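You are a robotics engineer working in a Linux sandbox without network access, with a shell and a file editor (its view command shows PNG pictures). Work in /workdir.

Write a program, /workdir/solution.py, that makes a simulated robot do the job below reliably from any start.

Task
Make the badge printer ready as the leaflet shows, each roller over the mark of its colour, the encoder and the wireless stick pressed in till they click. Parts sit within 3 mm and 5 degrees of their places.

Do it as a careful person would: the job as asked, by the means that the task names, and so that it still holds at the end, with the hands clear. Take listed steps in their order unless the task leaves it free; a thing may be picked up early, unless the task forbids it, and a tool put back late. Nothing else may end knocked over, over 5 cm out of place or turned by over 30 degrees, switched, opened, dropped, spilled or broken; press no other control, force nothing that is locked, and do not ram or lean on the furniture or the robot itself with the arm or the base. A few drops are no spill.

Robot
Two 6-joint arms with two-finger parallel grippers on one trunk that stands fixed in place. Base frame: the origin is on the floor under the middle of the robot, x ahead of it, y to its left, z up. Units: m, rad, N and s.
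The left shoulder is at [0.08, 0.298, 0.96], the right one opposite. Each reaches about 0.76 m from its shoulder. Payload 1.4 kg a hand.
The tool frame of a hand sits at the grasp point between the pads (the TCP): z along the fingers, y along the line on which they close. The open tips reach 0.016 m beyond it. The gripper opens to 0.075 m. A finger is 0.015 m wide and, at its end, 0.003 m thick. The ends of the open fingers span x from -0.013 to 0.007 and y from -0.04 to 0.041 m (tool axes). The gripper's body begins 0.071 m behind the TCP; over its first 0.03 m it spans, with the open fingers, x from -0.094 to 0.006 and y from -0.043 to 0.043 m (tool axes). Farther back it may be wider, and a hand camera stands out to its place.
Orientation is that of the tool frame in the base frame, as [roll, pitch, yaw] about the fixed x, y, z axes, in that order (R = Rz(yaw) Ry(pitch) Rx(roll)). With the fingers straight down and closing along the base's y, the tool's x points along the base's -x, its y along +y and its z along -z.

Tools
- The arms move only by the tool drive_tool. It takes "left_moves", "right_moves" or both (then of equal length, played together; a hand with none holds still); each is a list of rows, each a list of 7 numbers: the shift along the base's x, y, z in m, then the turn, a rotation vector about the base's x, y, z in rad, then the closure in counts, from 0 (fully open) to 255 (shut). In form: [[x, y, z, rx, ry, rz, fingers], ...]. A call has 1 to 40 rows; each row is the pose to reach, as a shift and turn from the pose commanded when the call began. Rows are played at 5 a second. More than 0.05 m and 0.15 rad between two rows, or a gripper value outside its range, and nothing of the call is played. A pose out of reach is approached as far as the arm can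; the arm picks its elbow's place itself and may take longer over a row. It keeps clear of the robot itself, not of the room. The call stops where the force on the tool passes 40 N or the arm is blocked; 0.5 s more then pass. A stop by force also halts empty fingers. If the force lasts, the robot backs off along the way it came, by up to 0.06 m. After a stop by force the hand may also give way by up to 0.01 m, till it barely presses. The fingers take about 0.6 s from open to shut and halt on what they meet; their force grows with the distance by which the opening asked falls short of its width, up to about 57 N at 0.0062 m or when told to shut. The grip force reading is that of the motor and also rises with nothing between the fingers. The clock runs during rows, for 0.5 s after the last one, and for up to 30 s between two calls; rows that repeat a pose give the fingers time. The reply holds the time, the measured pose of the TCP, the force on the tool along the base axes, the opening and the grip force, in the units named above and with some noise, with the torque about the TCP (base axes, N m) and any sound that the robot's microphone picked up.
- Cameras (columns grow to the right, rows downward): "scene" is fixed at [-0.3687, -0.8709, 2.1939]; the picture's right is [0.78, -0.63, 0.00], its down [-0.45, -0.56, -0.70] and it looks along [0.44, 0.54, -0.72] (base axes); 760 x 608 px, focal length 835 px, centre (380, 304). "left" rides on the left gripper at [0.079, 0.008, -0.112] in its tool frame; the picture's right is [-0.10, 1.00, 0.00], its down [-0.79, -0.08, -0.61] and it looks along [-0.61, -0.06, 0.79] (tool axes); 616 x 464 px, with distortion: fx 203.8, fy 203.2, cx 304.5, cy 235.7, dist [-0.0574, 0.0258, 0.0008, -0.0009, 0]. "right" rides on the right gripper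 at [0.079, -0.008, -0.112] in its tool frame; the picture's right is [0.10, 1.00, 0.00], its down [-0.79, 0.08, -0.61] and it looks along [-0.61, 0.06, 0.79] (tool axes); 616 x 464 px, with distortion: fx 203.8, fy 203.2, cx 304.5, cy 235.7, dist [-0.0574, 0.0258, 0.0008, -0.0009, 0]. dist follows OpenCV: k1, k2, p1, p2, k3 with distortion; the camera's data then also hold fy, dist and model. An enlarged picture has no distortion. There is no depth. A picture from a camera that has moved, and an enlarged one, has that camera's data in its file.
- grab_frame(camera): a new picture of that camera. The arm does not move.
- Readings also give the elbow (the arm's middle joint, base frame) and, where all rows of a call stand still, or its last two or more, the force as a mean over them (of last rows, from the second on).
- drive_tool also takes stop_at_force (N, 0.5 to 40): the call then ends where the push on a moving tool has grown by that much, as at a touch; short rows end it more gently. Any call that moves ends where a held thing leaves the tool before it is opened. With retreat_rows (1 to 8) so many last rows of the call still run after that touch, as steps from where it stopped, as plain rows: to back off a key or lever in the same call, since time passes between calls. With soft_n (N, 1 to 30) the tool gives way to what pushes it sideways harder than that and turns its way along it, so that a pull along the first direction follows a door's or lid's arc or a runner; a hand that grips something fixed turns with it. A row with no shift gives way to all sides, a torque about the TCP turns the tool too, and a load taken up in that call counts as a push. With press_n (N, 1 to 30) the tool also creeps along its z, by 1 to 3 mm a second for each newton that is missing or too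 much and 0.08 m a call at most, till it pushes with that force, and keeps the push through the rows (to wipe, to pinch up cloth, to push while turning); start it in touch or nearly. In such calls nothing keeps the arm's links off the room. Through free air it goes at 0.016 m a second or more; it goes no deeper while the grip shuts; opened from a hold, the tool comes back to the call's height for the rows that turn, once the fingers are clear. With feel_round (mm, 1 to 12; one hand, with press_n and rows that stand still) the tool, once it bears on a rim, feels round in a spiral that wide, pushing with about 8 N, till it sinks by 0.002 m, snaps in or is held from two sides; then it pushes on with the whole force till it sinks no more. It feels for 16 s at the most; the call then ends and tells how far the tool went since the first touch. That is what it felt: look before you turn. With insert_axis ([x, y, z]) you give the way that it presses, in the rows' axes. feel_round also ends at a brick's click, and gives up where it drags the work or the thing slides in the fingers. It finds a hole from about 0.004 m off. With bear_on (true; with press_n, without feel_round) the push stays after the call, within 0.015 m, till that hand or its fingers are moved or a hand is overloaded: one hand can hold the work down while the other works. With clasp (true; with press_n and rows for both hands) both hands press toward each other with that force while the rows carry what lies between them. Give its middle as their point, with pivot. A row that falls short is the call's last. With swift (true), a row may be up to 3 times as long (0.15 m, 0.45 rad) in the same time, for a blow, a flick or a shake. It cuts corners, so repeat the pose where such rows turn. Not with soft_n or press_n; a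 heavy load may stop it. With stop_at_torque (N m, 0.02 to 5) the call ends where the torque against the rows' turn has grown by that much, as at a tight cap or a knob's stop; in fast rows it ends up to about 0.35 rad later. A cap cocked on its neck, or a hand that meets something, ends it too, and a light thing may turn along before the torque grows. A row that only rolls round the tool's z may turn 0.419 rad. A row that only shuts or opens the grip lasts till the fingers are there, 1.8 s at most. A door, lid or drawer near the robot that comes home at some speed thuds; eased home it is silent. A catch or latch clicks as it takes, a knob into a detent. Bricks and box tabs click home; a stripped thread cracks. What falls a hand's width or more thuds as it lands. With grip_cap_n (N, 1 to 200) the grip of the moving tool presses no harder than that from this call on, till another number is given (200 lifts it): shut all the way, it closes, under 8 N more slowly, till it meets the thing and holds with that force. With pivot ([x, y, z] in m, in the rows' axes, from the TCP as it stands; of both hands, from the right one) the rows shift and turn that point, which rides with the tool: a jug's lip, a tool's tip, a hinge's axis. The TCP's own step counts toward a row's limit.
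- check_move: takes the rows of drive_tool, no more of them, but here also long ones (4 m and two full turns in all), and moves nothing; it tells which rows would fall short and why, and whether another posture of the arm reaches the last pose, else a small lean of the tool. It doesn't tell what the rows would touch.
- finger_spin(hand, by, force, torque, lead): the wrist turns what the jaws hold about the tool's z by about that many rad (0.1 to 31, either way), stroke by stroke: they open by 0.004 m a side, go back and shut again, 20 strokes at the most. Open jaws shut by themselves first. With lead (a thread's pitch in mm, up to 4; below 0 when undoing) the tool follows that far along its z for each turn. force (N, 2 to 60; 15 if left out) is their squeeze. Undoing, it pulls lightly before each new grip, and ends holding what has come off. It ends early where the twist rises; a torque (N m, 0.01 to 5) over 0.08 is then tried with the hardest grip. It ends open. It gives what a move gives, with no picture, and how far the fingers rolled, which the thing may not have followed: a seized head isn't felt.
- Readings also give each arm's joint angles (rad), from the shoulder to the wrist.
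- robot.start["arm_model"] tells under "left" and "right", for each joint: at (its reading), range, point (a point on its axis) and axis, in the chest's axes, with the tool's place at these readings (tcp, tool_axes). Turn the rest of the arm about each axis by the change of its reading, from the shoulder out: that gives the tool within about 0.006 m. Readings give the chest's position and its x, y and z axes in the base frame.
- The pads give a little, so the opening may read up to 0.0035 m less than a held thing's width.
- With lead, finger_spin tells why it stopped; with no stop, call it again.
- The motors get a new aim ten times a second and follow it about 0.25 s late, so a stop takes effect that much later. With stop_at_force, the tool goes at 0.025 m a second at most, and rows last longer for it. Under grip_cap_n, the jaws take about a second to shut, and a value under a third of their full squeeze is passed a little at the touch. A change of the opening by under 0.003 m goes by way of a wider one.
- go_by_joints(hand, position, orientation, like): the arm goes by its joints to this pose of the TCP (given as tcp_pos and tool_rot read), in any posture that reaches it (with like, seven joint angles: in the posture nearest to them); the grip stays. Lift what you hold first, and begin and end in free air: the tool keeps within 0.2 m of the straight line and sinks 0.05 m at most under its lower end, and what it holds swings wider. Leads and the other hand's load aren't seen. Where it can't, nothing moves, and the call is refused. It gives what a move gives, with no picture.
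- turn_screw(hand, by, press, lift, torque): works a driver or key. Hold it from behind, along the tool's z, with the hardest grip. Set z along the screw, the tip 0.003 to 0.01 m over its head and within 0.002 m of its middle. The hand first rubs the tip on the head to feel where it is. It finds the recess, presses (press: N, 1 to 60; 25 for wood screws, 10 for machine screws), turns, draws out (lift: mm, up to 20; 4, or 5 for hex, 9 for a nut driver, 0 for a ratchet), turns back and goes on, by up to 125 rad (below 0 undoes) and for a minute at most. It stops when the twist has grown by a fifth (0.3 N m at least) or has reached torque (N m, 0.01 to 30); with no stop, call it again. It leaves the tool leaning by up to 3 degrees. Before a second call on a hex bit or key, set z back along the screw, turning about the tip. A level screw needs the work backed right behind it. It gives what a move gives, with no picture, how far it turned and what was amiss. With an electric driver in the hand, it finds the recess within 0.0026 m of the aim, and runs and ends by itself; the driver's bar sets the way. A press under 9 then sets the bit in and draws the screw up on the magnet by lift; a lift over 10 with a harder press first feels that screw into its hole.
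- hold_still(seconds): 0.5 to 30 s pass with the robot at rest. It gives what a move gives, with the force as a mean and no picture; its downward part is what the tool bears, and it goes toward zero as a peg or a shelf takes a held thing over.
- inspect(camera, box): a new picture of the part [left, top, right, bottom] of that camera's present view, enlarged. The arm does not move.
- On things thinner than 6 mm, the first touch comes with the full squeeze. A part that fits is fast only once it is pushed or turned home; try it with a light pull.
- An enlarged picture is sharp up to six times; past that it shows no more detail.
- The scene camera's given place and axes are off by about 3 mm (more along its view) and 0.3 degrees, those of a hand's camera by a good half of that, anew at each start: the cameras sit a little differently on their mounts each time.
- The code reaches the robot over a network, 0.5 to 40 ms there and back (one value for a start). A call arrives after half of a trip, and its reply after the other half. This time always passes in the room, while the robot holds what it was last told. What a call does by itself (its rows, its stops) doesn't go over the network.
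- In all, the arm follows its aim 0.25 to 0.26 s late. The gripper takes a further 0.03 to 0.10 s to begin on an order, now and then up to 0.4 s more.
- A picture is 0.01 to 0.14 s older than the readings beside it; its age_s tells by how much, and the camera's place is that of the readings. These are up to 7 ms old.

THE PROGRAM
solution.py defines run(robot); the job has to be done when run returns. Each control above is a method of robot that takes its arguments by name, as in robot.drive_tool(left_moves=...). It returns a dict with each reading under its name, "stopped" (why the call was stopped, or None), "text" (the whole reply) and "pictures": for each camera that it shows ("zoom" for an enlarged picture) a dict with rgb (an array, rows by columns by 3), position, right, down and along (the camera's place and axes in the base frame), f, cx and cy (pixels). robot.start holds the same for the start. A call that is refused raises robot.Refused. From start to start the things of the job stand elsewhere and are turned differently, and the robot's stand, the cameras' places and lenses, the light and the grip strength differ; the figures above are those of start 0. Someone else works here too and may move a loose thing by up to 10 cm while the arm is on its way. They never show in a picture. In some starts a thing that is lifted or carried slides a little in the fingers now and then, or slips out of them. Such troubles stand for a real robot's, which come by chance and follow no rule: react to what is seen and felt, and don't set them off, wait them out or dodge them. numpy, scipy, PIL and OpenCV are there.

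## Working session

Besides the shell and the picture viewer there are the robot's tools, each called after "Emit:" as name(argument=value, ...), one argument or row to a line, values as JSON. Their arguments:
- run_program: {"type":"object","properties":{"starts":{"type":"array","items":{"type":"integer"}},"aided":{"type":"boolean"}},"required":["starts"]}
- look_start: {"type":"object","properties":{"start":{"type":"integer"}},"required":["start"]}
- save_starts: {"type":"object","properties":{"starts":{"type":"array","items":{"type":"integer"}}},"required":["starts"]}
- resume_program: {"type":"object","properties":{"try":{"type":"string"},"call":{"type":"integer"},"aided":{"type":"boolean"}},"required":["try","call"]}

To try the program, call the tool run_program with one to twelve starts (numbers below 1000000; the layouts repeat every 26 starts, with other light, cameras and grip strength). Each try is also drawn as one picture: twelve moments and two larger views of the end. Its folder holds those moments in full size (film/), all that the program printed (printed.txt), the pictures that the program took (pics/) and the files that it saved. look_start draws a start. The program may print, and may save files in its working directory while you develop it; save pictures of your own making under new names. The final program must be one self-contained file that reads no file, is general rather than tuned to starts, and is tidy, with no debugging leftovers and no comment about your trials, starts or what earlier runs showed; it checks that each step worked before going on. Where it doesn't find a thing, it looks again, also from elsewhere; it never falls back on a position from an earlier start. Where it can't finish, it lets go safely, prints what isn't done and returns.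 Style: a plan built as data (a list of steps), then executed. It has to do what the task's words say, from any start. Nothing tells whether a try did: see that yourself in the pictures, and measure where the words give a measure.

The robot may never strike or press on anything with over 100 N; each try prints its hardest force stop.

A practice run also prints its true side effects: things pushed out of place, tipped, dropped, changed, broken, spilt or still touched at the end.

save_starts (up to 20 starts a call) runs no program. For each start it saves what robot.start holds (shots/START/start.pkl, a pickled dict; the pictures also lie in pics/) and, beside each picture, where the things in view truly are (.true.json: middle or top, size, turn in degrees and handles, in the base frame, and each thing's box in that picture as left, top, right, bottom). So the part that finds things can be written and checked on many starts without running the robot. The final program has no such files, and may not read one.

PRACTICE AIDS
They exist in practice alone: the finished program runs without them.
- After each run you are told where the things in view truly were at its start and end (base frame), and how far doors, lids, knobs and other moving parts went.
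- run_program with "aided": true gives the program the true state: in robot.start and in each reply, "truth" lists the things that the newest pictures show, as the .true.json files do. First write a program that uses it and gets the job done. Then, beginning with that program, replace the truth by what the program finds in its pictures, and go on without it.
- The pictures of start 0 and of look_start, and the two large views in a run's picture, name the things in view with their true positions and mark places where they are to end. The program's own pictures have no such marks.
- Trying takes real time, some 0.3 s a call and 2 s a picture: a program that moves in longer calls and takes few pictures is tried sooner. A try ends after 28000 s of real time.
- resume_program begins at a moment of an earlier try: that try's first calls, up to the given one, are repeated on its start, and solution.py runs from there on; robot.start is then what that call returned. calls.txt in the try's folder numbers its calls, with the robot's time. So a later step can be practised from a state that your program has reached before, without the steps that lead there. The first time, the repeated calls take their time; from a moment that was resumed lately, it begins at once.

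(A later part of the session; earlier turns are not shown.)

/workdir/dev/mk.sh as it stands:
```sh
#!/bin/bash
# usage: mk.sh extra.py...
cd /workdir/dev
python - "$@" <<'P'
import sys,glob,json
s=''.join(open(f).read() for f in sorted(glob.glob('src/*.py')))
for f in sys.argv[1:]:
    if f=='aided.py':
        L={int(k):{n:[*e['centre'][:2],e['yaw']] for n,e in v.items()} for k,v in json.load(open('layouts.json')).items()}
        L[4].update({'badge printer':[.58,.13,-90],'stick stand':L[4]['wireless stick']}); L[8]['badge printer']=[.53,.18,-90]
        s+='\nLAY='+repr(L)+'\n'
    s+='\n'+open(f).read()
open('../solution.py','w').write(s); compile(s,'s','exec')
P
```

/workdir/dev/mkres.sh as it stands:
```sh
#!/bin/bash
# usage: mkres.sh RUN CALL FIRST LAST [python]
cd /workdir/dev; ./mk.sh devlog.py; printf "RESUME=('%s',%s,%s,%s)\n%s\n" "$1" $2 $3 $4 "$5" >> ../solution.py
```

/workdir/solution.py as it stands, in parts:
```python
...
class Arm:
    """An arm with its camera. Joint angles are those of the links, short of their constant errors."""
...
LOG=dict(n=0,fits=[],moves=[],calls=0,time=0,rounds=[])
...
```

```bash
cd /workdir/dev; grep -an "wireless stick left" ../runs/046_start108/log.txt | head -2; n=$(grep -an "PLAN wireless" ../runs/046_start108/log.txt | head -1 | cut -d: -f1); sed -n "$n,$((n+50))p" ../runs/046_start108/log.txt | cut -c1-230; cat src/a_geom.py | sed -n 1,60p
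```

```text
656:PLAN wireless stick left cost0.3 w18 gap 36 tilt25d q[-39  55  52  61 -19 -56] -> tilt25d q[-4 39 73 46  0 -5] to [543.8 256.0 798.9]  c344 0.2s
680:PLAN wireless stick left cost0.3 w18 gap 36 tilt25d q[-39  55  53  60 -19 -56] -> tilt25d q[-4 39 72 46  0 -5] to [543.6 256.2 799.3]  c359 0.2s
PLAN wireless stick left cost0.3 w18 gap 36 tilt25d q[-39  55  52  61 -19 -56] -> tilt25d q[-4 39 73 46  0 -5] to [543.8 256.0 798.9]  c344 0.2s
  l p28 dq[-40.2 3.0 -3.0 9.9 -21.4 -55.5] miss[-0.2 0.1 0.0 0.2 -0.2 -0.2] mm[-1.7 -0.4 -1.1] gap36.3 t782 c345 
    pic127 stick stand q0.26 n32 d[-1.3 -0.2 -1.8 0.1 0.2 -0.1] sd[1.7 1.6 1.2 0.3 0.3 1.7]
    pic127 stick stand q0.28 n35 d[-0.8 -0.2 -2.8 0.3 0.8 -0.0] sd[4.0 4.0 3.7 0.7 0.7 1.8]
    pic128 stick stand q0.31 n12 d[-1.8 -0.2 -1.1 0.0 0.1 -0.1] sd[1.7 1.6 1.2 0.3 0.3 1.7]
    pic128 stick stand q0.35 n14 d[-2.0 -0.3 -1.5 0.1 0.2 -0.6] sd[4.0 4.0 3.7 0.7 0.7 1.8]
SAY wireless stick: it is not where it was
  l p28 dq[58.0 -33.3 12.2 1.6 30.9 69.8] miss[0.1 -0.2 -0.1 0.3 0.1 0.0] mm[-1.3 -0.3 1.3] gap0.0 t789 c348 
  r p28 dq[73.9 20.6 -46.1 4.3 12.9 17.1] miss[-0.0 0.1 0.1 0.2 -0.2 -0.2] mm[-0.7 -0.2 -1.3] gap0.0 t794 c349 
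    pic129 ? q0.68 n181 d[1.5 0.4 1.1 0.2 -0.2 -0.2] sd[2.2 2.3 1.9 0.3 0.3 0.3]
    pic132 ? q0.69 n211 d[-0.1 2.0 0.5 -0.1 0.0 0.2] sd[2.5 2.3 1.9 0.3 0.3 0.3]
ROUND [129, 130, 131, 132] prin1.00 leaf0.67 rest0.45
  l p28 dq[3.5 -9.4 13.9 15.8 -5.2 6.2] miss[-0.1 -0.3 -0.1 0.0 -0.3 -0.0] mm[-0.1 0.1 1.7] gap0.0 t801 c354 
  r p28 dq[4.7 -9.4 14.2 15.1 -6.5 7.5] miss[0.0 -0.4 0.3 -0.2 -0.1 -0.2] mm[-0.8 0.1 0.9] gap0.0 t804 c355 
    pic133 ? q0.64 n216 d[0.3 -0.3 -0.1 0.0 -0.0 0.1] sd[1.8 2.3 1.8 0.2 0.2 0.3]
    pic134 ? q0.58 n3 d[-0.0 0.0 0.0 -0.0 0.0 0.0] sd[0.4 0.5 0.5 0.1 0.2 0.1]
    pic135 ? q0.58 n37 d[-1.0 0.9 -0.2 -0.0 0.1 0.1] sd[2.1 2.3 1.8 0.2 0.2 0.3]
    pic136 ? q0.67 n232 d[0.2 -0.1 -0.5 -0.1 0.1 -0.1] sd[0.9 0.5 0.9 0.2 0.2 0.2]
    pic133 roller rest q0.73 n76 d[0.7 0.6 -0.4 0.0 -0.0 -0.1] sd[0.8 0.8 0.7 0.2 0.2 0.2]
    pic136 roller rest q0.71 n45 d[1.2 -0.1 -1.3 -0.1 -0.1 -0.1] sd[0.6 0.6 0.7 0.2 0.2 0.2]
    pic133 stick stand q0.51 n16 d[1.5 0.7 -0.9 0.1 -0.1 -0.2] sd[0.7 0.7 0.6 0.2 0.2 2.8]
    pic133 stick stand q0.68 n21 d[1.9 1.3 -1.8 0.2 -0.0 -0.1] sd[6.6 4.6 5.8 0.6 0.6 2.9]
ROUND [133, 134, 135, 136] prin1.00 leaf0.67 rest0.70 stan0.61
FOUND printer [589.5 125.6 -0.9], leaflet [851.6 59.2 1.9], roller rest [384.2 293.6 -11.2], stick stand [472.3 -7.5 17.4], feed roller [589.9 151.7 -1.0], cleaning roller [589.1 99.7 -0.9], encoder [589.5 125.5 -0.5], ribbon cass
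PLAN wireless stick left cost0.3 w18 gap 36 tilt25d q[-39  55  53  60 -19 -56] -> tilt25d q[-4 39 72 46  0 -5] to [543.6 256.2 799.3]  c359 0.2s
  r p28 dq[-78.5 -11.0 31.7 -19.4 -6.1 -24.4] miss[0.3 0.1 -0.3 0.2 0.1 0.2] mm[1.6 0.1 1.1] gap0.0 t811 c360 
  l p28 dq[-61.2 43.1 -25.5 -18.5 -25.1 -75.9] miss[-0.1 0.3 -0.0 0.2 0.2 0.2] mm[-1.6 0.0 -2.4] gap36.0 t817 c361 
    pic137 stick stand q0.25 n30 d[0.0 0.1 -0.9 0.2 0.1 -0.3] sd[1.7 1.6 1.3 0.3 0.3 1.7]
    pic137 stick stand q0.27 n33 d[0.3 0.2 -1.4 0.5 0.4 -0.1] sd[4.1 4.0 3.7 0.7 0.7 1.8]
    pic138 stick stand q0.35 n14 d[-0.3 0.2 -0.5 0.1 0.0 -0.2] sd[1.7 1.6 1.3 0.3 0.3 1.7]
    pic138 stick stand q0.36 n14 d[0.0 0.2 -1.0 0.1 -0.0 -0.2] sd[4.1 4.0 3.7 0.7 0.7 1.8]
SAY wireless stick: it is not where it was
  l p28 dq[57.8 -33.4 11.6 2.1 30.3 69.4] miss[-0.0 -0.3 0.1 0.1 -0.1 0.1] mm[-1.1 -0.3 1.1] gap0.0 t823 c364 
  r p28 dq[73.7 20.9 -46.2 4.3 12.8 17.1] miss[-0.1 -0.0 0.2 -0.1 -0.2 -0.0] mm[-0.2 -0.3 -1.2] gap0.0 t828 c365 
    pic139 ? q0.68 n182 d[0.7 0.0 0.7 0.2 -0.2 -0.2] sd[2.2 2.3 1.8 0.3 0.3 0.3]
    pic141 ? q0.54 n2 d[-0.8 1.5 0.5 0.1 0.0 0.1] sd[2.4 2.3 1.8 0.3 0.3 0.3]
    pic142 ? q0.69 n211 d[0.8 1.4 0.5 -0.0 -0.0 0.1] sd[2.4 2.3 1.8 0.3 0.3 0.3]
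ROUND [139, 140, 141, 142] prin1.00 leaf0.67 rest0.45
  l p28 dq[3.6 -9.6 14.0 16.0 -5.0 6.2] miss[0.0 -0.3 0.2 -0.2 -0.2 -0.0] mm[-0.4 0.6 0.6] gap0.0 t835 c370 
  r p28 dq[4.7 -9.5 14.3 15.2 -6.5 7.4] miss[0.0 -0.2 0.1 -0.1 0.0 -0.1] mm[-0.2 -0.0 0.5] gap0.0 t838 c371 
    pic143 ? q0.64 n214 d[0.6 0.0 -0.2 0.0 -0.0 0.1] sd[1.8 2.3 1.8 0.2 0.2 0.3]
    pic144 ? q0.58 n3 d[-0.0 0.0 0.0 -0.0 0.0 0.0] sd[0.4 0.5 0.5 0.1 0.2 0.1]
    pic145 ? q0.57 n35 d[-1.5 0.0 -1.3 -0.1 0.1 0.1] sd[2.1 2.2 1.8 0.2 0.2 0.3]
    pic146 ? q0.66 n230 d[-0.1 -0.1 -0.4 -0.1 0.0 -0.0] sd[0.9 0.5 0.9 0.2 0.2 0.2]
    pic143 roller rest q0.72 n76 d[0.1 0.4 -0.2 0.0 -0.0 -0.1] sd[0.6 0.6 0.7 0.2 0.2 0.2]
    pic146 roller rest q0.76 n47 d[0.6 -0.0 -0.7 -0.1 -0.0 -0.1] sd[0.5 0.6 0.7 0.1 0.2 0.2]
    pic143 stick stand q0.52 n17 d[1.5 0.7 -0.9 0.1 -0.1 -0.1] sd[0.7 0.7 0.6 0.2 0.2 2.8]
    pic143 stick stand q0.68 n21 d[1.8 1.2 -1.9 0.2 -0.0 0.0] sd[6.6 4.6 5.8 0.6 0.6 2.9]
ROUND [143, 144, 145, 146] prin1.00 leaf0.67 rest0.71 stan0.63
FOUND printer [589.5 125.6 -0.9], leaflet [851.6 59.3 1.9], roller rest [384.3 293.6 -11.2], stick stand [472.4 -7.5 17.3], feed roller [589.9 151.7 -1.0], cleaning roller [589.1 99.7 -0.8], encoder [589.4 125.5 -0.5], ribbon cass
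PLAN wireless stick left cost0.3 w18 gap 36 tilt25d q[-39  55  53  60 -19 -56] -> tilt25d q[-4 39 72 46  0 -5] to [543.5 256.3 799.5]  c375 0.2s
"""Makes the badge printer ready: fits its eleven parts in the order of the leaflet.

The things are found by fitting their shapes to the edges in the hand cameras' pictures, and the same pictures
keep correcting the arms' errors. Each part is taken to its seat with a planned grasp, by way of the table where
one grasp will not do, lined up by sight and checked when it is in. PLAN, at the end, lists the steps.
"""

from contextlib import suppress
from copy import copy
from functools import lru_cache
from heapq import heappop, heappush
from itertools import islice, product, takewhile

import cv2
import numpy as np
from numpy.linalg import inv, norm

MM = 1e-3
DEG = np.pi / 180
UP = np.array([0.0, 0.0, 1.0])
TABLE = 0.74


# ---------------------------------------------------------------- rigid motions

def turn(vector):
    """Rotation matrix of a rotation vector."""
    return cv2.Rodrigues(np.asarray(vector, float))[0]


def unturn(rotation):
    """Rotation vector of a rotation matrix."""
    m = rotation[:3, :3]
    axis = 0.5 * np.array([m[2, 1] - m[1, 2], m[0, 2] - m[2, 0], m[1, 0] - m[0, 1]])
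    sine, cosine = norm(axis), 0.5 * (np.trace(m) - 1)
    if cosine < -0.99:
        return cv2.Rodrigues(np.ascontiguousarray(m))[0].ravel()
    return axis * (np.arctan2(sine, cosine) / sine if sine > 1e-12 else 1.0)


def frame(place=(0, 0, 0), rotation=None):
    pose = np.eye(4)
    pose[:3, 3] = place
    if rotation is not None:
        pose[:3, :3] = rotation
    return pose


def flat(x, y, z, yaw=0.0):
    """Pose of something that stands level."""
    return frame((x, y, z), turn((0, 0, yaw)))


def nudge(step):
    """Pose of a six-vector: a shift, then a rotation vector."""
    return frame(step[:3], turn(step[3:]))


def offset(a, b):
    """The six-vector that leads from pose a to pose b, in the axes of a."""
```

```bash
cd /workdir/dev; sed -n 317,460p ../runs/046_start105/log.txt | grep -av "^    pic" | cut -c1-220
```

```text
PLAN card stack right cost2.8 w54 gap 72 tilt50d q[65 42 91 48 49 96] -> tilt50d q[ 27  57  41  52 -43 -48] to [537.5 39.9 837.6]  c159 1.6s
  r p28 dq[26.8 -9.0 32.5 12.2 27.3 62.2] miss[0.1 -4.9 -2.7 8.5 -1.1 -0.4] mm[-5.9 -3.6 39.3] gap72.2 t342 c160 
  r p8 dq[0.0 10.3 3.9 -15.3 0.9 0.2] miss[0.1 -10.3 -4.4 17.9 -0.8 0.8] mm[-9.3 -11.3 80.4] gap72.2 t344 c162 
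  r p5 dq[-0.4 12.6 0.0 -9.2 0.0 2.3] miss[0.1 -9.9 -3.7 16.5 -0.1 0.6] mm[-7.7 -12.2 80.4] gap72.2 t348 c164 
  r p5 dq[0.0 12.1 0.0 -11.6 0.0 2.3] miss[0.0 -9.4 -3.8 17.2 0.0 0.4] mm[-8.6 -15.2 81.3] gap72.2 t352 c165 
  r p5 dq[0.0 11.7 0.0 -12.3 0.0 2.1] miss[-0.0 -9.3 -3.0 16.8 -0.0 0.4] mm[-9.8 -17.8 81.1] gap72.2 t356 c166 
  r p5 dq[0.0 11.1 0.0 -13.4 0.0 0.0] miss[-0.0 -9.3 -2.6 17.4 -0.0 0.2] mm[-12.0 -22.1 82.8] gap72.2 t360 c167 
  r p8 dq[0.4 3.6 18.2 -42.7 1.0 -9.1] miss[-0.4 -7.1 -19.4 52.3 -1.0 8.8] mm[-25.1 -47.4 141.1] gap72.2 t361 c168 
  r p5 dq[0.0 0.0 22.7 -48.5 0.0 -4.8] miss[-0.0 -1.6 -18.1 40.8 0.1 3.9] mm[-16.9 -32.7 94.2] gap72.2 t366 c170 
  r p5 dq[0.0 0.0 21.6 -46.0 0.0 -5.9] miss[-0.1 -0.9 -23.7 49.0 0.0 6.0] mm[-16.0 -31.2 111.0] gap72.2 t370 c172 
  r p5 dq[0.0 0.0 24.9 -48.8 0.0 -5.8] miss[-0.1 -2.0 -22.0 44.5 0.0 5.2] mm[-12.2 -24.1 106.4] gap72.2 t375 c174 
  r p5 dq[0.2 0.0 25.5 -49.0 0.0 -6.7] miss[-0.5 -1.3 -26.4 50.1 0.0 7.1] mm[-8.6 -21.4 116.9] gap72.2 t380 c176 
  fingers 0.0 -> 0.0
SAY card stack: the fingers missed it
  r p28 dq[-39.5 -8.5 -22.5 -20.9 -36.0 -82.4] miss[39.0 8.5 16.2 27.6 36.0 82.3] mm[-184.4 94.7 -108.9] gap0.0 t385 c178 
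  l p28 dq[-30.8 18.0 -42.1 4.4 10.4 13.7] miss[-0.1 0.3 0.2 -0.3 -0.1 -0.2] mm[0.8 -0.3 -2.8] gap0.0 t389 c179 
ROUND [67, 68, 69, 70] prin1.00 leaf0.69 rest0.45 stan0.45 stac0.49 weig0.58 lid0.68 catc0.68
  r p28 dq[-34.0 -17.6 -1.5 -12.9 -42.4 -74.4] miss[33.9 17.5 1.2 14.1 42.4 74.6] mm[-58.8 89.8 -74.2] gap0.0 t408 c184 
  l p28 dq[3.8 -10.0 13.7 16.4 -5.0 6.7] miss[-0.1 -0.2 -0.1 0.1 -0.2 -0.2] mm[-0.3 -0.2 1.6] gap0.0 t411 c185 
ROUND [71, 72, 73, 74] prin1.00 leaf0.69 rest0.73 stan0.75 stac0.60 weig0.61 lid0.70 catc0.68
FOUND printer [536.1 171.4 -1.1], leaflet [834.8 175.5 -1.2], roller rest [386.7 363.0 -15.0], stick stand [388.8 122.1 -4.8], feed roller [537.1 197.7 -1.1], cleaning roller [535.3 145.6 -1.1], encoder [536.2 171.5 -0.5
PLAN card stack right cost2.1 w54 gap 72 tilt40d q[52 35 82 37 31 48] -> tilt55d q[ 26  55  49  43 -47 -47] to [534.2 41.1 838.0]  c189 4.8s
  l p28 dq[27.0 -8.1 28.3 -20.9 -5.3 -20.2] miss[0.0 -0.1 -0.0 0.2 -0.2 0.0] mm[-1.0 -0.1 0.5] gap0.0 t417 c190 
  r p28 dq[-11.2 0.1 5.1 -51.0 -17.5 -56.7] miss[11.3 -0.1 -5.3 51.3 17.6 57.4] mm[-100.4 -74.1 40.4] gap72.6 t418 c191 
  r p8 dq[-11.3 2.6 9.8 -58.4 -17.8 -57.7] miss[7.9 -4.5 -7.7 36.5 17.2 35.7] mm[-58.9 -40.6 67.9] gap72.6 t426 c195 
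SAY card stack: it has been moved
PLAN card stack right cost1.8 w54 gap 72 tilt29d q[48 40 71 47 21 47] -> tilt55d q[ 26  54  49  43 -47 -46] to [533.0 40.9 837.9]  c197 8.2s
  r p28 dq[-11.6 7.3 -9.3 -17.3 -27.2 -36.6] miss[14.0 -7.6 3.2 38.5 27.5 56.7] mm[-94.0 -66.0 61.4] gap72.6 t432 c198 
  r p8 dq[-13.3 8.1 3.3 -45.9 -27.5 -56.9] miss[10.0 -8.9 2.3 26.4 24.3 35.9] mm[-63.6 -50.1 63.6] gap72.6 t439 c202 
  r p5 dq[-5.0 14.4 -7.7 -16.3 -4.9 -11.7] miss[8.7 -14.3 2.7 36.3 8.4 33.0] mm[-92.0 -62.8 102.2] gap72.6 t440 c204 
  r p5 dq[-6.9 20.0 -9.5 -24.4 0.0 -16.9] miss[7.2 -20.0 9.4 25.0 0.2 18.0] mm[-92.8 -53.0 107.4] gap72.6 t442 c206 
  r p5 dq[-7.2 20.2 -9.6 -24.6 0.0 -17.2] miss[7.5 -21.6 11.0 24.6 -0.0 17.5] mm[-97.2 -55.9 110.2] gap72.6 t444 c208 
  r p5 dq[-7.7 21.1 -10.0 -25.5 0.0 -17.4] miss[8.2 -22.5 11.2 25.4 0.0 17.5] mm[-102.1 -56.2 114.6] gap72.6 t446 c210 
  r p8 dq[-15.2 14.7 4.6 -54.1 -28.6 -58.7] miss[10.6 -17.9 6.4 28.0 23.8 33.7] mm[-76.2 -60.5 102.4] gap72.6 t451 c212 
  r p5 dq[-7.9 15.1 0.0 -32.7 -10.3 -25.7] miss[13.1 -16.2 -6.7 55.3 16.7 48.2] mm[-109.0 -63.8 146.8] gap72.6 t455 c214 
  r p5 dq[-12.8 0.0 24.4 -74.5 -7.4 -51.1] miss[6.5 -9.3 -4.8 28.6 12.4 18.7] mm[-51.6 -29.9 66.3] gap72.6 t467 c217 
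  r p5 dq[-6.9 22.8 -7.8 -12.8 -26.5 -15.7] miss[6.1 -11.4 -0.5 20.5 11.4 15.2] mm[-44.2 -25.5 77.1] gap72.6 t477 c219 
  r p5 dq[-7.3 15.5 -7.1 -15.3 -12.3 -17.6] miss[5.6 -11.6 1.5 17.9 11.0 14.1] mm[-45.0 -27.3 74.7] gap72.6 t485 c220 
  fingers 0.0 -> 0.0
SAY card stack: the fingers missed it
  r p28 dq[-31.9 -3.3 -26.9 9.6 -26.5 -45.2] miss[2.8 -9.9 -4.2 12.3 12.0 6.1] mm[-52.2 -32.4 80.4] gap0.0 t493 c222 
  l p28 dq[-30.9 19.1 -43.5 4.7 10.7 13.7] miss[0.0 0.2 0.0 0.0 0.1 -0.0] mm[0.2 -0.2 -1.9] gap0.0 t497 c223 
ROUND [82, 83, 84, 85] prin1.00 leaf0.69 rest0.45 stan0.45 weig0.45 lid0.45 catc0.58
  l p28 dq[3.6 -10.0 14.2 16.0 -5.2 6.4] miss[-0.0 -0.4 0.1 -0.0 -0.0 0.3] mm[-0.6 -0.2 1.5] gap0.0 t520 c228 
  r p28 dq[1.8 0.2 19.1 3.2 -18.4 1.2] miss[2.5 -0.9 -27.3 11.4 25.8 6.5] mm[36.0 -41.2 140.1] gap0.0 t521 c229 
ROUND [86, 87, 88, 89] prin1.00 leaf0.69 rest0.74 stan0.74 stac0.36 weig0.50 lid0.45 catc0.87
  r p28 dq[-9.7 28.8 0.9 -29.2 -22.6 -105.3] miss[9.9 -28.3 -9.8 30.6 31.0 105.6] mm[-188.8 -23.3 215.8] gap0.0 t537 c234 
  l p28 dq[-24.4 28.0 -25.0 -17.7 -6.2 66.0] miss[-0.0 0.3 0.2 -0.2 -0.0 -0.1] mm[0.2 -0.1 -3.3] gap0.0 t542 c235 
ROUND [90, 91, 92, 93] prin1.00 leaf0.69 rest0.74 stan0.74 stac0.36 weig0.50 lid0.45 catc0.87
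  r p28 dq[-37.9 7.3 33.9 -31.5 -39.8 -31.5] miss[38.0 -6.6 -34.3 32.0 40.5 31.4] mm[-77.5 156.2 204.1] gap0.0 t555 c240 
  l p28 dq[-6.8 -6.9 2.7 5.6 1.0 -87.0] miss[0.0 -0.1 -0.1 0.2 0.2 0.2] mm[-0.5 0.2 1.4] gap0.0 t560 c241 
ROUND [94, 95, 96, 97] prin1.00 leaf0.69 rest0.74 stan0.74 stac0.38 weig0.54 lid0.45 catc0.87
  l p28 dq[42.9 7.2 -11.4 5.5 7.4 16.2] miss[0.0 -0.2 0.7 -0.5 0.3 0.2] mm[0.1 -0.2 -1.5] gap0.0 t580 c246 
  r p28 dq[5.3 28.1 0.6 -18.6 -32.9 -14.7] miss[-4.8 -28.3 -0.3 18.4 33.4 14.6] mm[-68.0 -182.2 204.4] gap0.0 t580 c247 
ROUND [98, 99, 100, 101] prin1.00 leaf0.69 rest0.74 stan0.74 stac0.38 weig0.54 lid0.45 catc0.87
  r p28 dq[-38.7 -13.6 60.6 -25.8 -43.8 -41.2] miss[38.6 13.7 -60.8 26.0 44.7 41.3] mm[62.2 134.7 226.0] gap0.0 t594 c252 
  l p28 dq[-40.7 -33.8 48.4 -3.8 -9.5 -24.0] miss[-0.1 -0.3 0.0 0.0 -0.2 -0.1] mm[-0.2 0.3 1.3] gap0.0 t599 c253 
ROUND [102, 103, 104, 105] prin1.00 leaf0.69 rest0.77 stan0.74 stac0.69 weig0.67 lid0.45 catc0.87
FOUND printer [534.6 169.9 -1.2], leaflet [833.2 173.6 -1.2], roller rest [386.2 361.3 -15.2], stick stand [387.5 120.0 -5.3], feed roller [535.7 196.2 -1.2], cleaning roller [533.8 144.1 -1.2], encoder [534.7 169.9 -0.5
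PLAN card stack left cost2.3 w54 gap 72 tilt35d q[-52  31 113   6 -13 -22] -> tilt35d q[-21  57  38  74  33  64] to [532.5 39.6 832.6]  c257 3.4s
  r p28 dq[-81.4 -13.1 70.4 -33.2 -42.4 -35.5] miss[81.6 12.9 -70.5 33.1 43.4 35.6] mm[176.9 303.6 274.1] gap0.0 t609 c258 
  l p28 dq[-46.3 18.0 23.7 -60.1 -11.1 -13.3] miss[-0.0 0.3 -0.4 0.8 0.2 0.1] mm[-1.2 0.7 -1.6] gap72.6 t614 c259 
  l p8 dq[0.1 5.6 1.3 -7.5 -0.1 -0.0] miss[-0.1 0.3 -0.4 0.7 0.1 -0.1] mm[-1.5 -0.0 -1.4] gap72.6 t617 c261 
  l p8 dq[0.1 3.4 1.0 -4.9 -0.1 0.0] miss[-0.1 0.4 -0.3 0.4 -0.2 -0.1] mm[-0.7 0.9 -2.3] gap72.6 t619 c263 
```

```bash
cd /workdir/dev; cat src/b_arm.py; sed -n 195,262p ../runs/046_start105/calls.txt | cut -c1-200; sed -n 325,335p ../runs/046_start105/calls.txt | cut -c1-200
```

```text
# ---------------------------------------------------------------- the arms

SIDES = {"left": 1, "right": -1}
SHOULDER = np.array([0.06, 0.3, 0.96])
SHOULDER_OFFSET, UPPER_ARM, FOREARM, WRIST = 0.02, 0.264, 0.2523, 0.074
TOOL_OFFSET = np.array([0.044, 0.0, 0.1664])
# Joint angles are counted from the arm that stands straight up, about these axes.
JOINT_AXES = (2, 1, 1, 1, 0, 2)
JOINT_LOW = np.array([-2.58, -1.536, 0.0, -1.295, -1.536, -2.059])
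JOINT_HIGH = np.array([2.58, 2.059, 2.814, 1.776, 1.536, 2.059])
FULL_GAP = 0.075
PAD = np.array([0.5, 0.0, 10.5]) * MM


def spin(axis, angles):
    """Poses turned by some angles about one of the axes."""
    i, j = (axis + 1) % 3, (axis + 2) % 3
    poses = np.tile(np.eye(4), np.shape(angles) + (1, 1))
    poses[..., i, i] = poses[..., j, j] = np.cos(angles)
    poses[..., j, i], poses[..., i, j] = np.sin(angles), -np.sin(angles)
    return poses


def links(side, joints):
    """The frames behind each of the six joints, and that of the tool."""
    steps = (SHOULDER * (1, side, 1), (SHOULDER_OFFSET, 0, 0), (0, 0, UPPER_ARM),
             (0, 0, FOREARM), (0, 0, WRIST), (0, 0, 0))
    pose, frames = np.eye(4), []
    for k, (step, axis) in enumerate(zip(steps, JOINT_AXES)):
        pose = pose @ frame(step) @ spin(axis, joints[..., k])
        frames.append(pose)
    return frames + [pose @ frame(TOOL_OFFSET)]


def twists(frames):
    """The six-vectors by which the joints move the hand, in the axes of the room."""
    return np.array([adjoint(pose)[:, 3 + axis] for pose, axis in zip(frames, JOINT_AXES)]).T


def postures(side, poses):
    """Joint angles for tool poses; out of reach, the elbow is straight."""
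    r, place = poses[..., :3, :3], poses[..., :3, 3]
    wrist = place - r @ TOOL_OFFSET - SHOULDER * (1, side, 1)
    swing = np.arctan2(wrist[..., 1], wrist[..., 0])
    outward = np.stack([np.cos(swing), np.sin(swing), 0 * swing], -1)
    across = np.cross(UP, outward)
    lean = np.sum(r[..., 2] * across, -1)
    link = unit(r[..., 2] - lean[..., None] * across)
    hub = wrist - WRIST * link
    out, height = np.sum(hub * outward, -1) - SHOULDER_OFFSET, hub[..., 2]
    cosine = (out ** 2 + height ** 2 - UPPER_ARM ** 2 - FOREARM ** 2) / (2 * UPPER_ARM * FOREARM)
    bend = np.arccos(np.clip(cosine, -1, 1))
    lift = np.arctan2(out, height) - np.arctan2(FOREARM * np.sin(bend), UPPER_ARM + FOREARM * np.cos(bend))
    pitch = np.arctan2(np.sum(link * outward, -1), link[..., 2]) % (2 * np.pi)
    x0 = np.cross(across, link)
    roll = np.arctan2(np.sum(r[..., 0] * np.cross(r[..., 2], x0), -1), np.sum(r[..., 0] * x0, -1))
    return np.stack([swing, lift, bend, pitch - lift - bend, -np.arcsin(np.clip(lean, -1, 1)), roll], -1)


def strain(joints):
    """The cost of postures near a joint's end or at full stretch; infinite where too near."""
    room = np.minimum(joints - JOINT_LOW, JOINT_HIGH - joints) / DEG
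    least, easy = np.array([5, 5, 18, 5, 5, 5]), np.array([15, 15, 48, 15, 15, 15])
    cost = np.clip((easy - room) / (easy - least), 0, None) ** 2 @ (1, 1, 4, 1, 1, 1)
    return np.where(np.all(room > least, -1), cost, np.inf)


def hand_rotation(yaw, tilt, roll=0.0):
    """The tool's axes, with the fingers leaning toward yaw by tilt; unless it is rolled, the camera looks that way."""
    return turn((0, 0, yaw)) @ turn((0, -tilt, 0)) @ np.diag([-1.0, 1.0, -1.0]) @ turn((0, 0, roll))


def from_angles(angles):
    roll, pitch, yaw = angles
    return turn((0, 0, yaw)) @ turn((0, pitch, 0)) @ turn((roll, 0, 0))


def to_angles(r):
    return [float(np.arctan2(r[2, 1], r[2, 2])), float(-np.arcsin(np.clip(r[2, 0], -1, 1))),
            float(np.arctan2(r[1, 0], r[0, 0]))]


# Cuts through a shut finger, from the root to the tip: z, the bounds in x, the bounds in y (mm).
FINGER = np.array([(-62, -94, 6, 4, 25), (-51, -56, 5.6, 4, 25.2), (-10.5, -29.4, 6.5, 0.9, 7.3), (16, -5.1, 6, 0, 2.9)])
HAND_BODY = Shape([box((-96, 8), 62, (-88, -50), "black"), rod(2, (-44, 0), 30, (-200, -88), "black", 8)])


@lru_cache(maxsize=None)
def fingers(gap_mm):
    """The outer parts of both fingers at an opening."""
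    def cut(row, side):
        _, x0, x1, y0, y1 = row
        return [(x, side * (y + gap_mm / 2)) for x, y in ((x0, y0), (x1, y0), (x1, y1), (x0, y1))]
    shape = Shape([Solid(cut(a, side), 2, (a[0], b[0]), "black", taper=cut(b, side))
                   for a, b in zip(FINGER[1:], FINGER[2:]) for side in (1, -1)])
    heights = shape.edges[:, [2, 5]]
    shape.edges = shape.edges[(np.ptp(heights, axis=1) > 0.1 * MM) | (heights[:, 0] > 0.015)]
    return shape


@lru_cache(maxsize=None)
def hand_balls(gap_mm):
    """Balls that outline the hand: place in the tool's axes, radius, and the room each should have."""
    balls = []
    for z in (16, 13, 10, 7, 4, 1, -2, -5, -8, -11, -19, -28, -39, -51, -57):
        x0, x1, *faces = (np.interp(z, FINGER[:, 0], FINGER[:, k]) for k in range(1, 5))
        for x in np.linspace(x0, x1, 3 + (z < 5) + (z < -15)):
            balls += [(x, side * (y + gap_mm / 2), z, 0, 2.5 + 0.05 * (16 - z)) for y in faces for side in (1, -1)]
    half = max(43, 25 + gap_mm / 2)
    balls += [(x, y, z, 0, 8) for x in np.linspace(-96, 8, 5) for y in np.linspace(-half, half, 5) for z in (-62, -88)]
    balls += [(x, 0, -121, 7, 8) for x in (10, 35, 60)] + [(86, y, -121, 16, 9) for y in (-9, 9)]
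    balls += [(-44, 0, -105, 32, 10), (-44, 0, -135, 32, 10), (-44, 0, -166, 42, 12)]
    return np.array(balls) * MM


WRIST_BALLS = np.array([(-55, 0, 74, 31, 12), (-76, 0, 74, 31, 12), (-70, 0, 50, 31, 12)]) * MM
FOREARM_BALLS = np.array([(0, 0, FOREARM * share, 0.036, 0.015) for share in (0.4, 0.6, 0.8, 1)])
195 425.8 s drive_tool
196 425.8 s inspect
197 425.9 s inspect
198 431.7 s drive_tool
199 431.7 s inspect
200 431.8 s inspect
201 435.2 s drive_tool
202 439.1 s drive_tool
203 439.2 s inspect
204 440.4 s drive_tool
205 441.2 s drive_tool
206 441.9 s drive_tool
207 442.7 s drive_tool
208 443.6 s drive_tool
209 444.4 s drive_tool
210 445.7 s drive_tool
211 446.5 s drive_tool
212 450.8 s drive_tool
213 452.0 s drive_tool
214 454.6 s drive_tool
215 455.3 s drive_tool
216 463.9 s drive_tool
217 467.0 s drive_tool
218 475.6 s drive_tool
219 476.9 s drive_tool
220 484.7 s drive_tool
221 489.0 s drive_tool
222 493.4 s drive_tool
223 497.4 s drive_tool
224 497.5 s inspect
225 497.5 s inspect
226 497.6 s inspect
227 497.6 s inspect
228 519.8 s drive_tool
229 520.7 s drive_tool
230 520.8 s inspect
231 520.8 s inspect
232 520.9 s inspect
233 520.9 s inspect
234 537.4 s drive_tool
235 541.7 s drive_tool
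236 541.8 s inspect
237 541.8 s inspect
238 541.9 s inspect
239 541.9 s inspect
240 555.0 s drive_tool
241 559.7 s drive_tool
242 559.7 s inspect
243 559.8 s inspect
244 559.8 s inspect
245 559.9 s inspect
246 579.8 s drive_tool
247 580.5 s drive_tool
248 580.6 s inspect
249 580.6 s inspect
250 580.7 s inspect
251 580.7 s inspect
252 594.4 s drive_tool
253 598.8 s drive_tool
254 598.8 s inspect
255 598.9 s inspect
256 598.9 s inspect
257 599.0 s inspect
258 609.4 s drive_tool
259 613.8 s drive_tool
260 613.8 s inspect
261 616.8 s drive_tool
262 616.9 s inspect
325 734.9 s drive_tool
326 738.0 s drive_tool
327 738.1 s inspect
328 752.6 s drive_tool
329 753.4 s drive_tool
330 753.4 s inspect
331 753.5 s inspect
332 755.1 s drive_tool
333 759.1 s drive_tool
334 759.1 s inspect
335 759.2 s inspect
```

```bash
cd /workdir/dev; cat > /tmp/probe.py <<'EOF'
_old=Arm.call
def _c(self,control,**k):
    if control=='drive_tool' and self.name=='right':
        kk={a:b for a,b in k.items() if a.endswith('_moves')}
        r=self.robot.check_move(**kk); say('CHECK',[x for x in r if x!='pictures'],r['text'])
    r=_old(self,control,**k)
    if control=='drive_tool':
        say('TEXT',r['stopped'],r['text']); say([x for x in r]); say('aim',self.aim[:3,3])
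        LOG['k']=LOG.get('k',0)+1
        if LOG['k']>=3: raise KeyError('enough')
    return r
Arm.call=_c
EOF
./mkres.sh 046_start105 159 8 9 "$(cat /tmp/probe.py)"; tail -20 ../solution.py
```

```text
        for _,action,*arguments in PLAN[first:last]: action(job,*arguments)
    except (Trouble,Stuck) as t: print('Stopped',t)
    job.withdraw()
def run(robot):
    try: (resume if RESUME else _run)(robot)
    except Exception: say(traceback.format_exc()[-600:])
    finally: pickle.dump({k:v for k,v in LOG.items() if k!='job'},open('log.pkl','wb'))
RESUME=('046_start105',159,8,9)
_old=Arm.call
def _c(self,control,**k):
    if control=='drive_tool' and self.name=='right':
        kk={a:b for a,b in k.items() if a.endswith('_moves')}
        r=self.robot.check_move(**kk); say('CHECK',[x for x in r if x!='pictures'],r['text'])
    r=_old(self,control,**k)
    if control=='drive_tool':
        say('TEXT',r['stopped'],r['text']); say([x for x in r]); say('aim',self.aim[:3,3])
        LOG['k']=LOG.get('k',0)+1
        if LOG['k']>=3: raise KeyError('enough')
    return r
Arm.call=_c
```

Emit:
resume_program(
  try="046_start105",
  call=159,
  aided=true,
)

```text
start 105: the program ran to its end; ended at 348 s after 8 calls; force stops 0; side effects: none; picture: runs/047_start105/film.png
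truly, at the start (base frame, m): feed roller middle [0.372, 0.345, 0.757], turned -104.0 degrees; cleaning roller middle [0.384, 0.391, 0.757], turned -104.0 degrees; ribbon cassette middle [0.368, 0.213, 0.754], turned -172.0 degrees; printer hood middle [0.542, 0.485, 0.78], turned -132.0 degrees; card hopper middle [0.667, -0.105, 0.766], turned 81.0 degrees; blank card stack middle [0.322, -0.008, 0.75], turned 152.0 degrees; card weight middle [0.46, -0.083, 0.75], turned -154.0 degrees; hopper lid middle [0.351, -0.165, 0.751], turned 72.0 degrees; card catcher middle [0.54, -0.28, 0.754], turned -19.0 degrees; card encoder middle [0.39, 0.525, 0.75], turned -82.0 degrees; wireless stick middle [0.385, 0.126, 0.769], turned -95.0 degrees; stick stand middle [0.385, 0.126, 0.749], turned -95.0 degrees; roller rest middle [0.378, 0.367, 0.752], turned -104.0 degrees; badge printer middle [0.53, 0.18, 0.79], turned -90.0 degrees
truly, at the end (base frame, m): feed roller middle [0.531, 0.206, 0.815], turned -90.0 degrees; cleaning roller middle [0.529, 0.154, 0.815], turned -90.0 degrees; ribbon cassette middle [0.531, 0.179, 0.843], turned -90.0 degrees; printer hood middle [0.53, 0.18, 0.842], turned -90.0 degrees; card hopper middle [0.53, 0.05, 0.828], turned 90.0 degrees; blank card stack middle [0.322, -0.008, 0.75], turned 152.0 degrees; card weight middle [0.46, -0.083, 0.75], turned -154.0 degrees; hopper lid middle [0.351, -0.165, 0.751], turned 72.0 degrees; card catcher middle [0.54, -0.28, 0.754], turned -19.0 degrees; card encoder middle [0.53, 0.18, 0.812], turned -88.0 degrees; wireless stick middle [0.385, 0.126, 0.769], turned -95.0 degrees; stick stand middle [0.385, 0.126, 0.749], turned -95.0 degrees; roller rest middle [0.379, 0.368, 0.752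], turned -104.0 degrees; badge printer middle [0.53, 0.18, 0.79], turned -90.0 degrees
n', "right joints allow a turn about the tool's z of", 'chest position', 'chest axes', 'truth', 'pictures']
aim [0.31 0.   0.82]
CHECK ['stopped', 'text', 'right hand would fall short', 'truth'] right hand would fall short: row 18, 19, 20, 21, 22 (row 18: the arm would meet the robot's body; short by 0.006 m and 0.0 rad; no clear posture reaches the last pose from here; it does with the tool turned by [-0.017, 0.209, -0.157] rad about the base axes)
TEXT None time: 348.0
left_tcp_pos: [0.237, 0.5117, 0.9369]
left_tool_rot: [3.142, 0.209, -2.271]
left_wrist_force: [-0.4, 1.1, -0.7]
left_ft_torque: [-0.01, -0.01, 0.05]
left_finger_gap: 0.0646
left_grip_force: 0.0
left_joint angles: [-0.874, 0.002, 0.0, 1.981, 0.949, 1.569, -0.003]
left_elbow: [0.0729, 0.3161, 1.2241]
right_tcp_pos: [0.302, -0.0188, 0.8646]
right_tool_rot: [-3.053, 0.853, 2.646]
right_wrist_force: [-0.5, 0.5, 0.3]
right_ft_torque: [-0.05, 0.04, 0.02]
right_finger_gap: 0.0722
right_grip_force: 0.0
right_joint angles: [1.119, 0.565, 0.0, 1.67, 1.091, 2.414, 1.738]
right_elbow: [0.13, -0.1549, 1.1831]
right hand out of reach, approached as far as the arm can: row 18 (row 18: the arm would meet the robot's body; short by 0.007 m and 0.0 rad)
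right joints allow a turn about the tool's z of: [0.175, 0.0]
chest position: [0.0001, -0.0001, 0.9598]
chest axes: [[1.0, 0.0, 0.0], [0.0, 1.0, 0.0], [0.0, 0.0, 1.0]]
['stopped', 'text', 'time', 'left_tcp_pos', 'left_tool_rot', 'left_wrist_force', 'left_ft_torque', 'left_finger_gap', 'left_grip_force', 'left_joint angles', 'left_elbow', 'right_tcp_pos', 'right_tool_rot', 'right_wrist_force', 'right_ft_torque', 'right_finger_gap', 'right_grip_force', 'right_joint angles', 'right_elbow', 'right hand out of reach, approached as far as the arm can', "right joints allow a turn about the tool's z of", 'chest position', 'chest axes', 'truth', 'pictures']
aim [0.31 0.   0.78]
icking.copy(); r=_follow(self,route,pace,push,urge)
                                                                           ~~~~~~~^^^^^^^^^^^^^^^^^^^^^^^^^^^
  File "solution.py", line 1112, in follow
    self.drive(aims + [rest], pace > 0.015)
    ~~~~~~~~~~^^^^^^^^^^^^^^^^^^^^^^^^^^^^^
  File "solution.py", line 1074, in drive
    reply = self.call("drive_tool", **{self.name + "_moves": [row + [closure] for row in rows.tolist()]}, **options)
  File "solution.py", line 2414, in _c
    if LOG['k']>=3: raise KeyError('enough')
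                    ^^^^^^^^^^^^^^^^^^^^^^^^
KeyError: 'enough'
```

```bash
cd /workdir/dev; grep -a "CHECK\|out of reach,\|^aim\|TEXT\|right_tcp" ../runs/047_start105/printed.txt | grep -av "^\['stopped" | cut -c1-420; sed -n 60,268p src/a_geom.py
```

```text
CHECK ['stopped', 'text', 'right hand would fall short', 'truth'] right hand would fall short: row 18, 19, 20, 21, 22, 23, 24 (row 18: the arm would meet the robot's body; short by 0.007 m and 0.0 rad; another posture of the arm reaches the last pose)
TEXT None time: 341.9
right_tcp_pos: [0.3071, -0.0031, 0.8617]
right hand out of reach, approached as far as the arm can: row 18 (row 18: the arm would meet the robot's body; short by 0.007 m and 0.0 rad)
aim [0.53 0.01 0.9 ]
CHECK ['stopped', 'text', 'right hand would fall short', 'truth'] right hand would fall short: row 5, 6, 7, 8, 9, 10, 11, 12, 13, 14, 15, 16, 17 (row 5: the arm would meet the robot's body; short by 0.003 m and 0.0 rad; no clear posture reaches the last pose from here; it does with the tool turned by [-0.14, 0.087, -0.192] rad about the base axes)
TEXT None time: 343.7
right_tcp_pos: [0.3039, -0.009, 0.8631]
right hand out of reach, approached as far as the arm can: row 5 (row 5: the arm would meet the robot's body; short by 0.003 m and 0.0 rad)
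aim [0.31 0.   0.82]
CHECK ['stopped', 'text', 'right hand would fall short', 'truth'] right hand would fall short: row 18, 19, 20, 21, 22 (row 18: the arm would meet the robot's body; short by 0.006 m and 0.0 rad; no clear posture reaches the last pose from here; it does with the tool turned by [-0.017, 0.209, -0.157] rad about the base axes)
TEXT None time: 348.0
right_tcp_pos: [0.302, -0.0188, 0.8646]
right hand out of reach, approached as far as the arm can: row 18 (row 18: the arm would meet the robot's body; short by 0.007 m and 0.0 rad)
aim [0.31 0.   0.78]
    """The six-vector that leads from pose a to pose b, in the axes of a."""
    d = inv(a) @ b
    return np.r_[d[:3, 3], unturn(d)]


def adjoint(pose):
    """Carries six-vectors from the axes of a pose to those of its parent."""
    r, (x, y, z) = pose[:3, :3], pose[:3, 3]
    a = np.zeros((6, 6))
    a[:3, :3] = a[3:, 3:] = r
    a[:3, 3:] = np.array([[0, -z, y], [z, 0, -x], [-y, x, 0]]) @ r
    return a


def carry(pose, points):
    return np.asarray(points) @ pose[:3, :3].T + pose[:3, 3]


def carry_each(poses, points):
    return points @ poses[..., :3, :3].swapaxes(-1, -2) + poses[..., None, :3, 3]


def shifted(pose, shift):
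    return frame(pose[:3, 3] + shift, pose[:3, :3])


def heading(pose):
    return np.arctan2(pose[1, 0], pose[0, 0])


def unit(v):
    return v / np.maximum(norm(v, axis=-1, keepdims=True), 1e-12)


def spread(mm, degrees):
    """Covariance of a six-vector from standard deviations."""
    return np.diag(np.r_[np.ones(3) * mm * MM, np.ones(3) * degrees * DEG] ** 2)


# ---------------------------------------------------------------- shapes

# Colours relative to the table top; None where the colour is not known.
PAINTS = {
    "table": (1.0, 1.0, 1.0), "deck": (0.34, 0.34, 0.37), "black": (0.2, 0.2, 0.21),
    "grey": (0.62, 0.64, 0.7), "slate": (0.38, 0.42, 0.48), "beige": (1.2, 1.18, 1.13),
    "white": (1.3, 1.3, 1.3), "teal": (0.24, 0.8, 0.85), "red": (1.08, 0.3, 0.27),
    "blue": (0.3, 0.68, 1.28), "yellow": (1.35, 1.12, 0.3), "gold": (1.0, 0.78, 0.25),
    "orange": (1.3, 0.65, 0.15), "wood": (0.98, 0.72, 0.48), "purple": (0.8, 0.27, 0.65),
    "cyan": (0.2, 0.85, 1.15), "pink": (1.0, 0.2, 0.55), "olive": (0.62, 0.7, 0.56),
    "steel": None,
}
PAINT_NAMES = list(PAINTS)
PAINT_RGB = np.array([c or (np.nan,) * 3 for c in PAINTS.values()])


class Solid:
    """A convex outline (mm) drawn out along one of the axes; it may taper to a second outline."""

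    def __init__(self, outline, axis, span, paint, fillet=0.0, smooth=False, taper=None):
        count = len(outline)
        across = [k for k in range(3) if k != axis]
        low, high = np.zeros((2, count, 3))
        low[:, across], high[:, across] = outline, outline if taper is None else taper
        low[:, axis], high[:, axis] = min(span), max(span)
        low, high = low * MM, high * MM
        walls = unit(np.cross(np.roll(low, -1, 0) - low, high - low))
        walls *= np.sign(np.sum(walls * (low - low.mean(0)), 1))[:, None]
        cap = np.tile(np.eye(3)[axis], (count, 1))
        self.corners = np.r_[low, high]
        self.normals = np.r_[walls, -cap[:1], cap[:1]]
        self.levels = np.sum(self.normals * np.r_[low, low[:1], high[:1]], 1)
        self.paint, self.fillet = PAINT_NAMES.index(paint), fillet * MM
        none = np.zeros((count, 1))
        self.edges = np.r_[np.c_[low, high, walls, np.roll(walls, 1, 0), none + smooth],
                           np.c_[low, np.roll(low, -1, 0), walls, -cap, none],
                           np.c_[high, np.roll(high, -1, 0), walls, cap, none]]

    def moved(self, pose):
        solid, r, e = copy(self), pose[:3, :3].T, self.edges
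        solid.corners, solid.normals = carry(pose, self.corners), self.normals @ r
        solid.levels = self.levels + solid.normals @ pose[:3, 3]
        solid.edges = np.c_[carry(pose, e[:, :3]), carry(pose, e[:, 3:6]), e[:, 6:9] @ r, e[:, 9:12] @ r, e[:, 12:]]
        return solid


def span(extent):
    return (-extent, extent) if np.isscalar(extent) else extent


def box(x, y, z, paint, **more):
    """A box; each extent is a half width or a pair of bounds."""
    (x0, x1), (y0, y1) = span(x), span(y)
    return Solid([(x0, y0), (x1, y0), (x1, y1), (x0, y1)], 2, span(z), paint, **more)


def rod(axis, centre, radius, extent, paint, sides=20):
    angles = (np.arange(sides) + 0.5) * 2 * np.pi / sides
    outline = np.c_[np.cos(angles), np.sin(angles)] * radius * 1.006 + centre
    return Solid(outline, axis, span(extent), paint, smooth=True)


def both(extent):
    return [extent, (-extent[1], -extent[0])]


def lip(inner, width, z, bevel, side, centre=0.0):
    """Outline of a wall that is bevelled on its inner side."""
    points = [(inner, z[0]), (inner + width, z[0]), (inner + width, z[1]),
              (inner + bevel[0], z[1]), (inner, z[1] - bevel[1])]
    return [(centre + side * u, v) for u, v in points]


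def rim(x, y, half_x, half_y, width, z, bevel, paint):
    """Four bevelled walls round an opening."""
    along_x = (x - half_x - width, x + half_x + width)
    along_y = (y - half_y - width, y + half_y + width)
    return ([Solid(lip(half_x, width, z, bevel, s, x), 1, along_y, paint) for s in (1, -1)]
            + [Solid(lip(half_y, width, z, bevel, s, y), 0, along_x, paint) for s in (1, -1)])


class Shape:
    """A rigid union of convex solids."""

    def __init__(self, solids):
        self.solids = solids
        self.normals = np.concatenate([s.normals for s in solids]).astype(np.float32)
        self.levels = np.concatenate([s.levels for s in solids]).astype(np.float32)
        sizes = [len(s.levels) for s in solids]
        self.first = np.cumsum([0] + sizes[:-1])
        self.owner = np.repeat(np.arange(len(solids)), sizes)
        self.paints = np.array([s.paint for s in solids])
        self.corners = np.concatenate([s.corners for s in solids])
        self.low, self.high = self.corners.min(0), self.corners.max(0)
        self.middle = (self.low + self.high) / 2
        self.radius = norm(self.high - self.low) / 2
        pieces = []
        for solid in solids:
            for edge in solid.edges:
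                a, b = edge[:3], edge[3:6]
                length = norm(b - a)
                if length < 0.4 * MM + 2 * solid.fillet:
                    continue
                trim = solid.fillet / length
                cuts = np.linspace(trim, 1 - trim, int(length / 0.02) + 2)[:, None]
                ends = a + cuts * (b - a)
                pieces += [np.r_[p, q, edge[6:], solid.fillet] for p, q in zip(ends, ends[1:])]
        self.edges = np.array(pieces)

    def cast(self, eye, rays):
        """Distance, face normal and paint where unit rays from the eye first meet the shape."""
        distance = np.full(len(rays), np.inf)
        normal, paint = np.zeros((len(rays), 3)), np.zeros(len(rays), int)
        towards = self.middle - eye
        near = np.flatnonzero(towards @ towards - (rays @ towards) ** 2 < self.radius ** 2)
        if len(near):
            slope = self.normals @ rays[near].T.astype(np.float32)
            slope[np.abs(slope) < 1e-9] = 1e-9
            reach = (self.levels - self.normals @ eye).astype(np.float32)[:, None] / slope
            entries = np.where(slope < 0, reach, -np.inf)
            enter = np.maximum.reduceat(entries, self.first)
            leave = np.minimum.reduceat(np.where(slope > 0, reach, np.inf), self.first)
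            enter[(enter > leave) | (enter < 0)] = np.inf
            solid, nearest = enter.argmin(0), enter.min(0)
            face = np.where(self.owner[:, None] == solid, entries, -np.inf).argmax(0)
            distance[near], normal[near], paint[near] = nearest, self.normals[face], self.paints[solid]
        return distance, normal, paint

    def gap(self, points):
        """Lower bound of the distance of points from the shape; negative inside."""
        heights = self.normals @ points.T.astype(np.float32) - self.levels[:, None]
        return np.maximum.reduceat(heights, self.first).min(0)

    def skin(self, point, reach):
        """Points on the surface round a point."""
        found = []
        for solid in self.solids:
            low, high = solid.corners.min(0), solid.corners.max(0)
            marks = [np.linspace(a, b, int((b - a) / 0.002) + 2) for a, b in zip(low, high)]
            points = np.stack(np.meshgrid(*marks), -1).reshape(-1, 3)
            found.append(points[norm(points - point, axis=1) < reach])
        points = np.concatenate(found)
        return points[np.abs(self.gap(points)) < 0.1 * MM].astype(np.float32)


def cast(scene, eye, rays):
    """Like Shape.cast for a list of (shape, pose); a ray that meets nothing shows the table."""
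    distance = np.full(len(rays), np.inf)
    normal, paint = np.tile(UP, (len(rays), 1)), np.zeros(len(rays), int)
    for shape, pose in scene:
        r = pose[:3, :3]
        d, n, p = shape.cast((eye - pose[:3, 3]) @ r, rays @ r)
        nearer = d < distance
        distance[nearer], normal[nearer], paint[nearer] = d[nearer], n[nearer] @ r.T, p[nearer]
    return distance, normal, paint


def room(points, radii, wanted, obstacles):
    """For each set of balls, the least share of its wanted room that a ball has (at most 1)."""
    share = np.minimum((points[..., 2] - TABLE - radii) / wanted, 1.0)
    radii, wanted = np.broadcast_to(radii, share.shape), np.broadcast_to(wanted, share.shape)
    low, high = points.reshape(-1, 3).min(0), points.reshape(-1, 3).max(0)
    for shape, pose in obstacles:
        middle = carry(pose, shape.middle)
        if norm(middle - np.clip(middle, low, high)) < shape.radius + 0.08:
            local = carry(inv(pose), points)
            near = np.all(np.abs(local - shape.middle) < (shape.high - shape.low) / 2 + (radii + wanted)[..., None], -1)
            if near.any():
                share[near] = np.minimum(share[near], (shape.gap(local[near]) - radii[near]) / wanted[near])
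    return share.min(-1)
```

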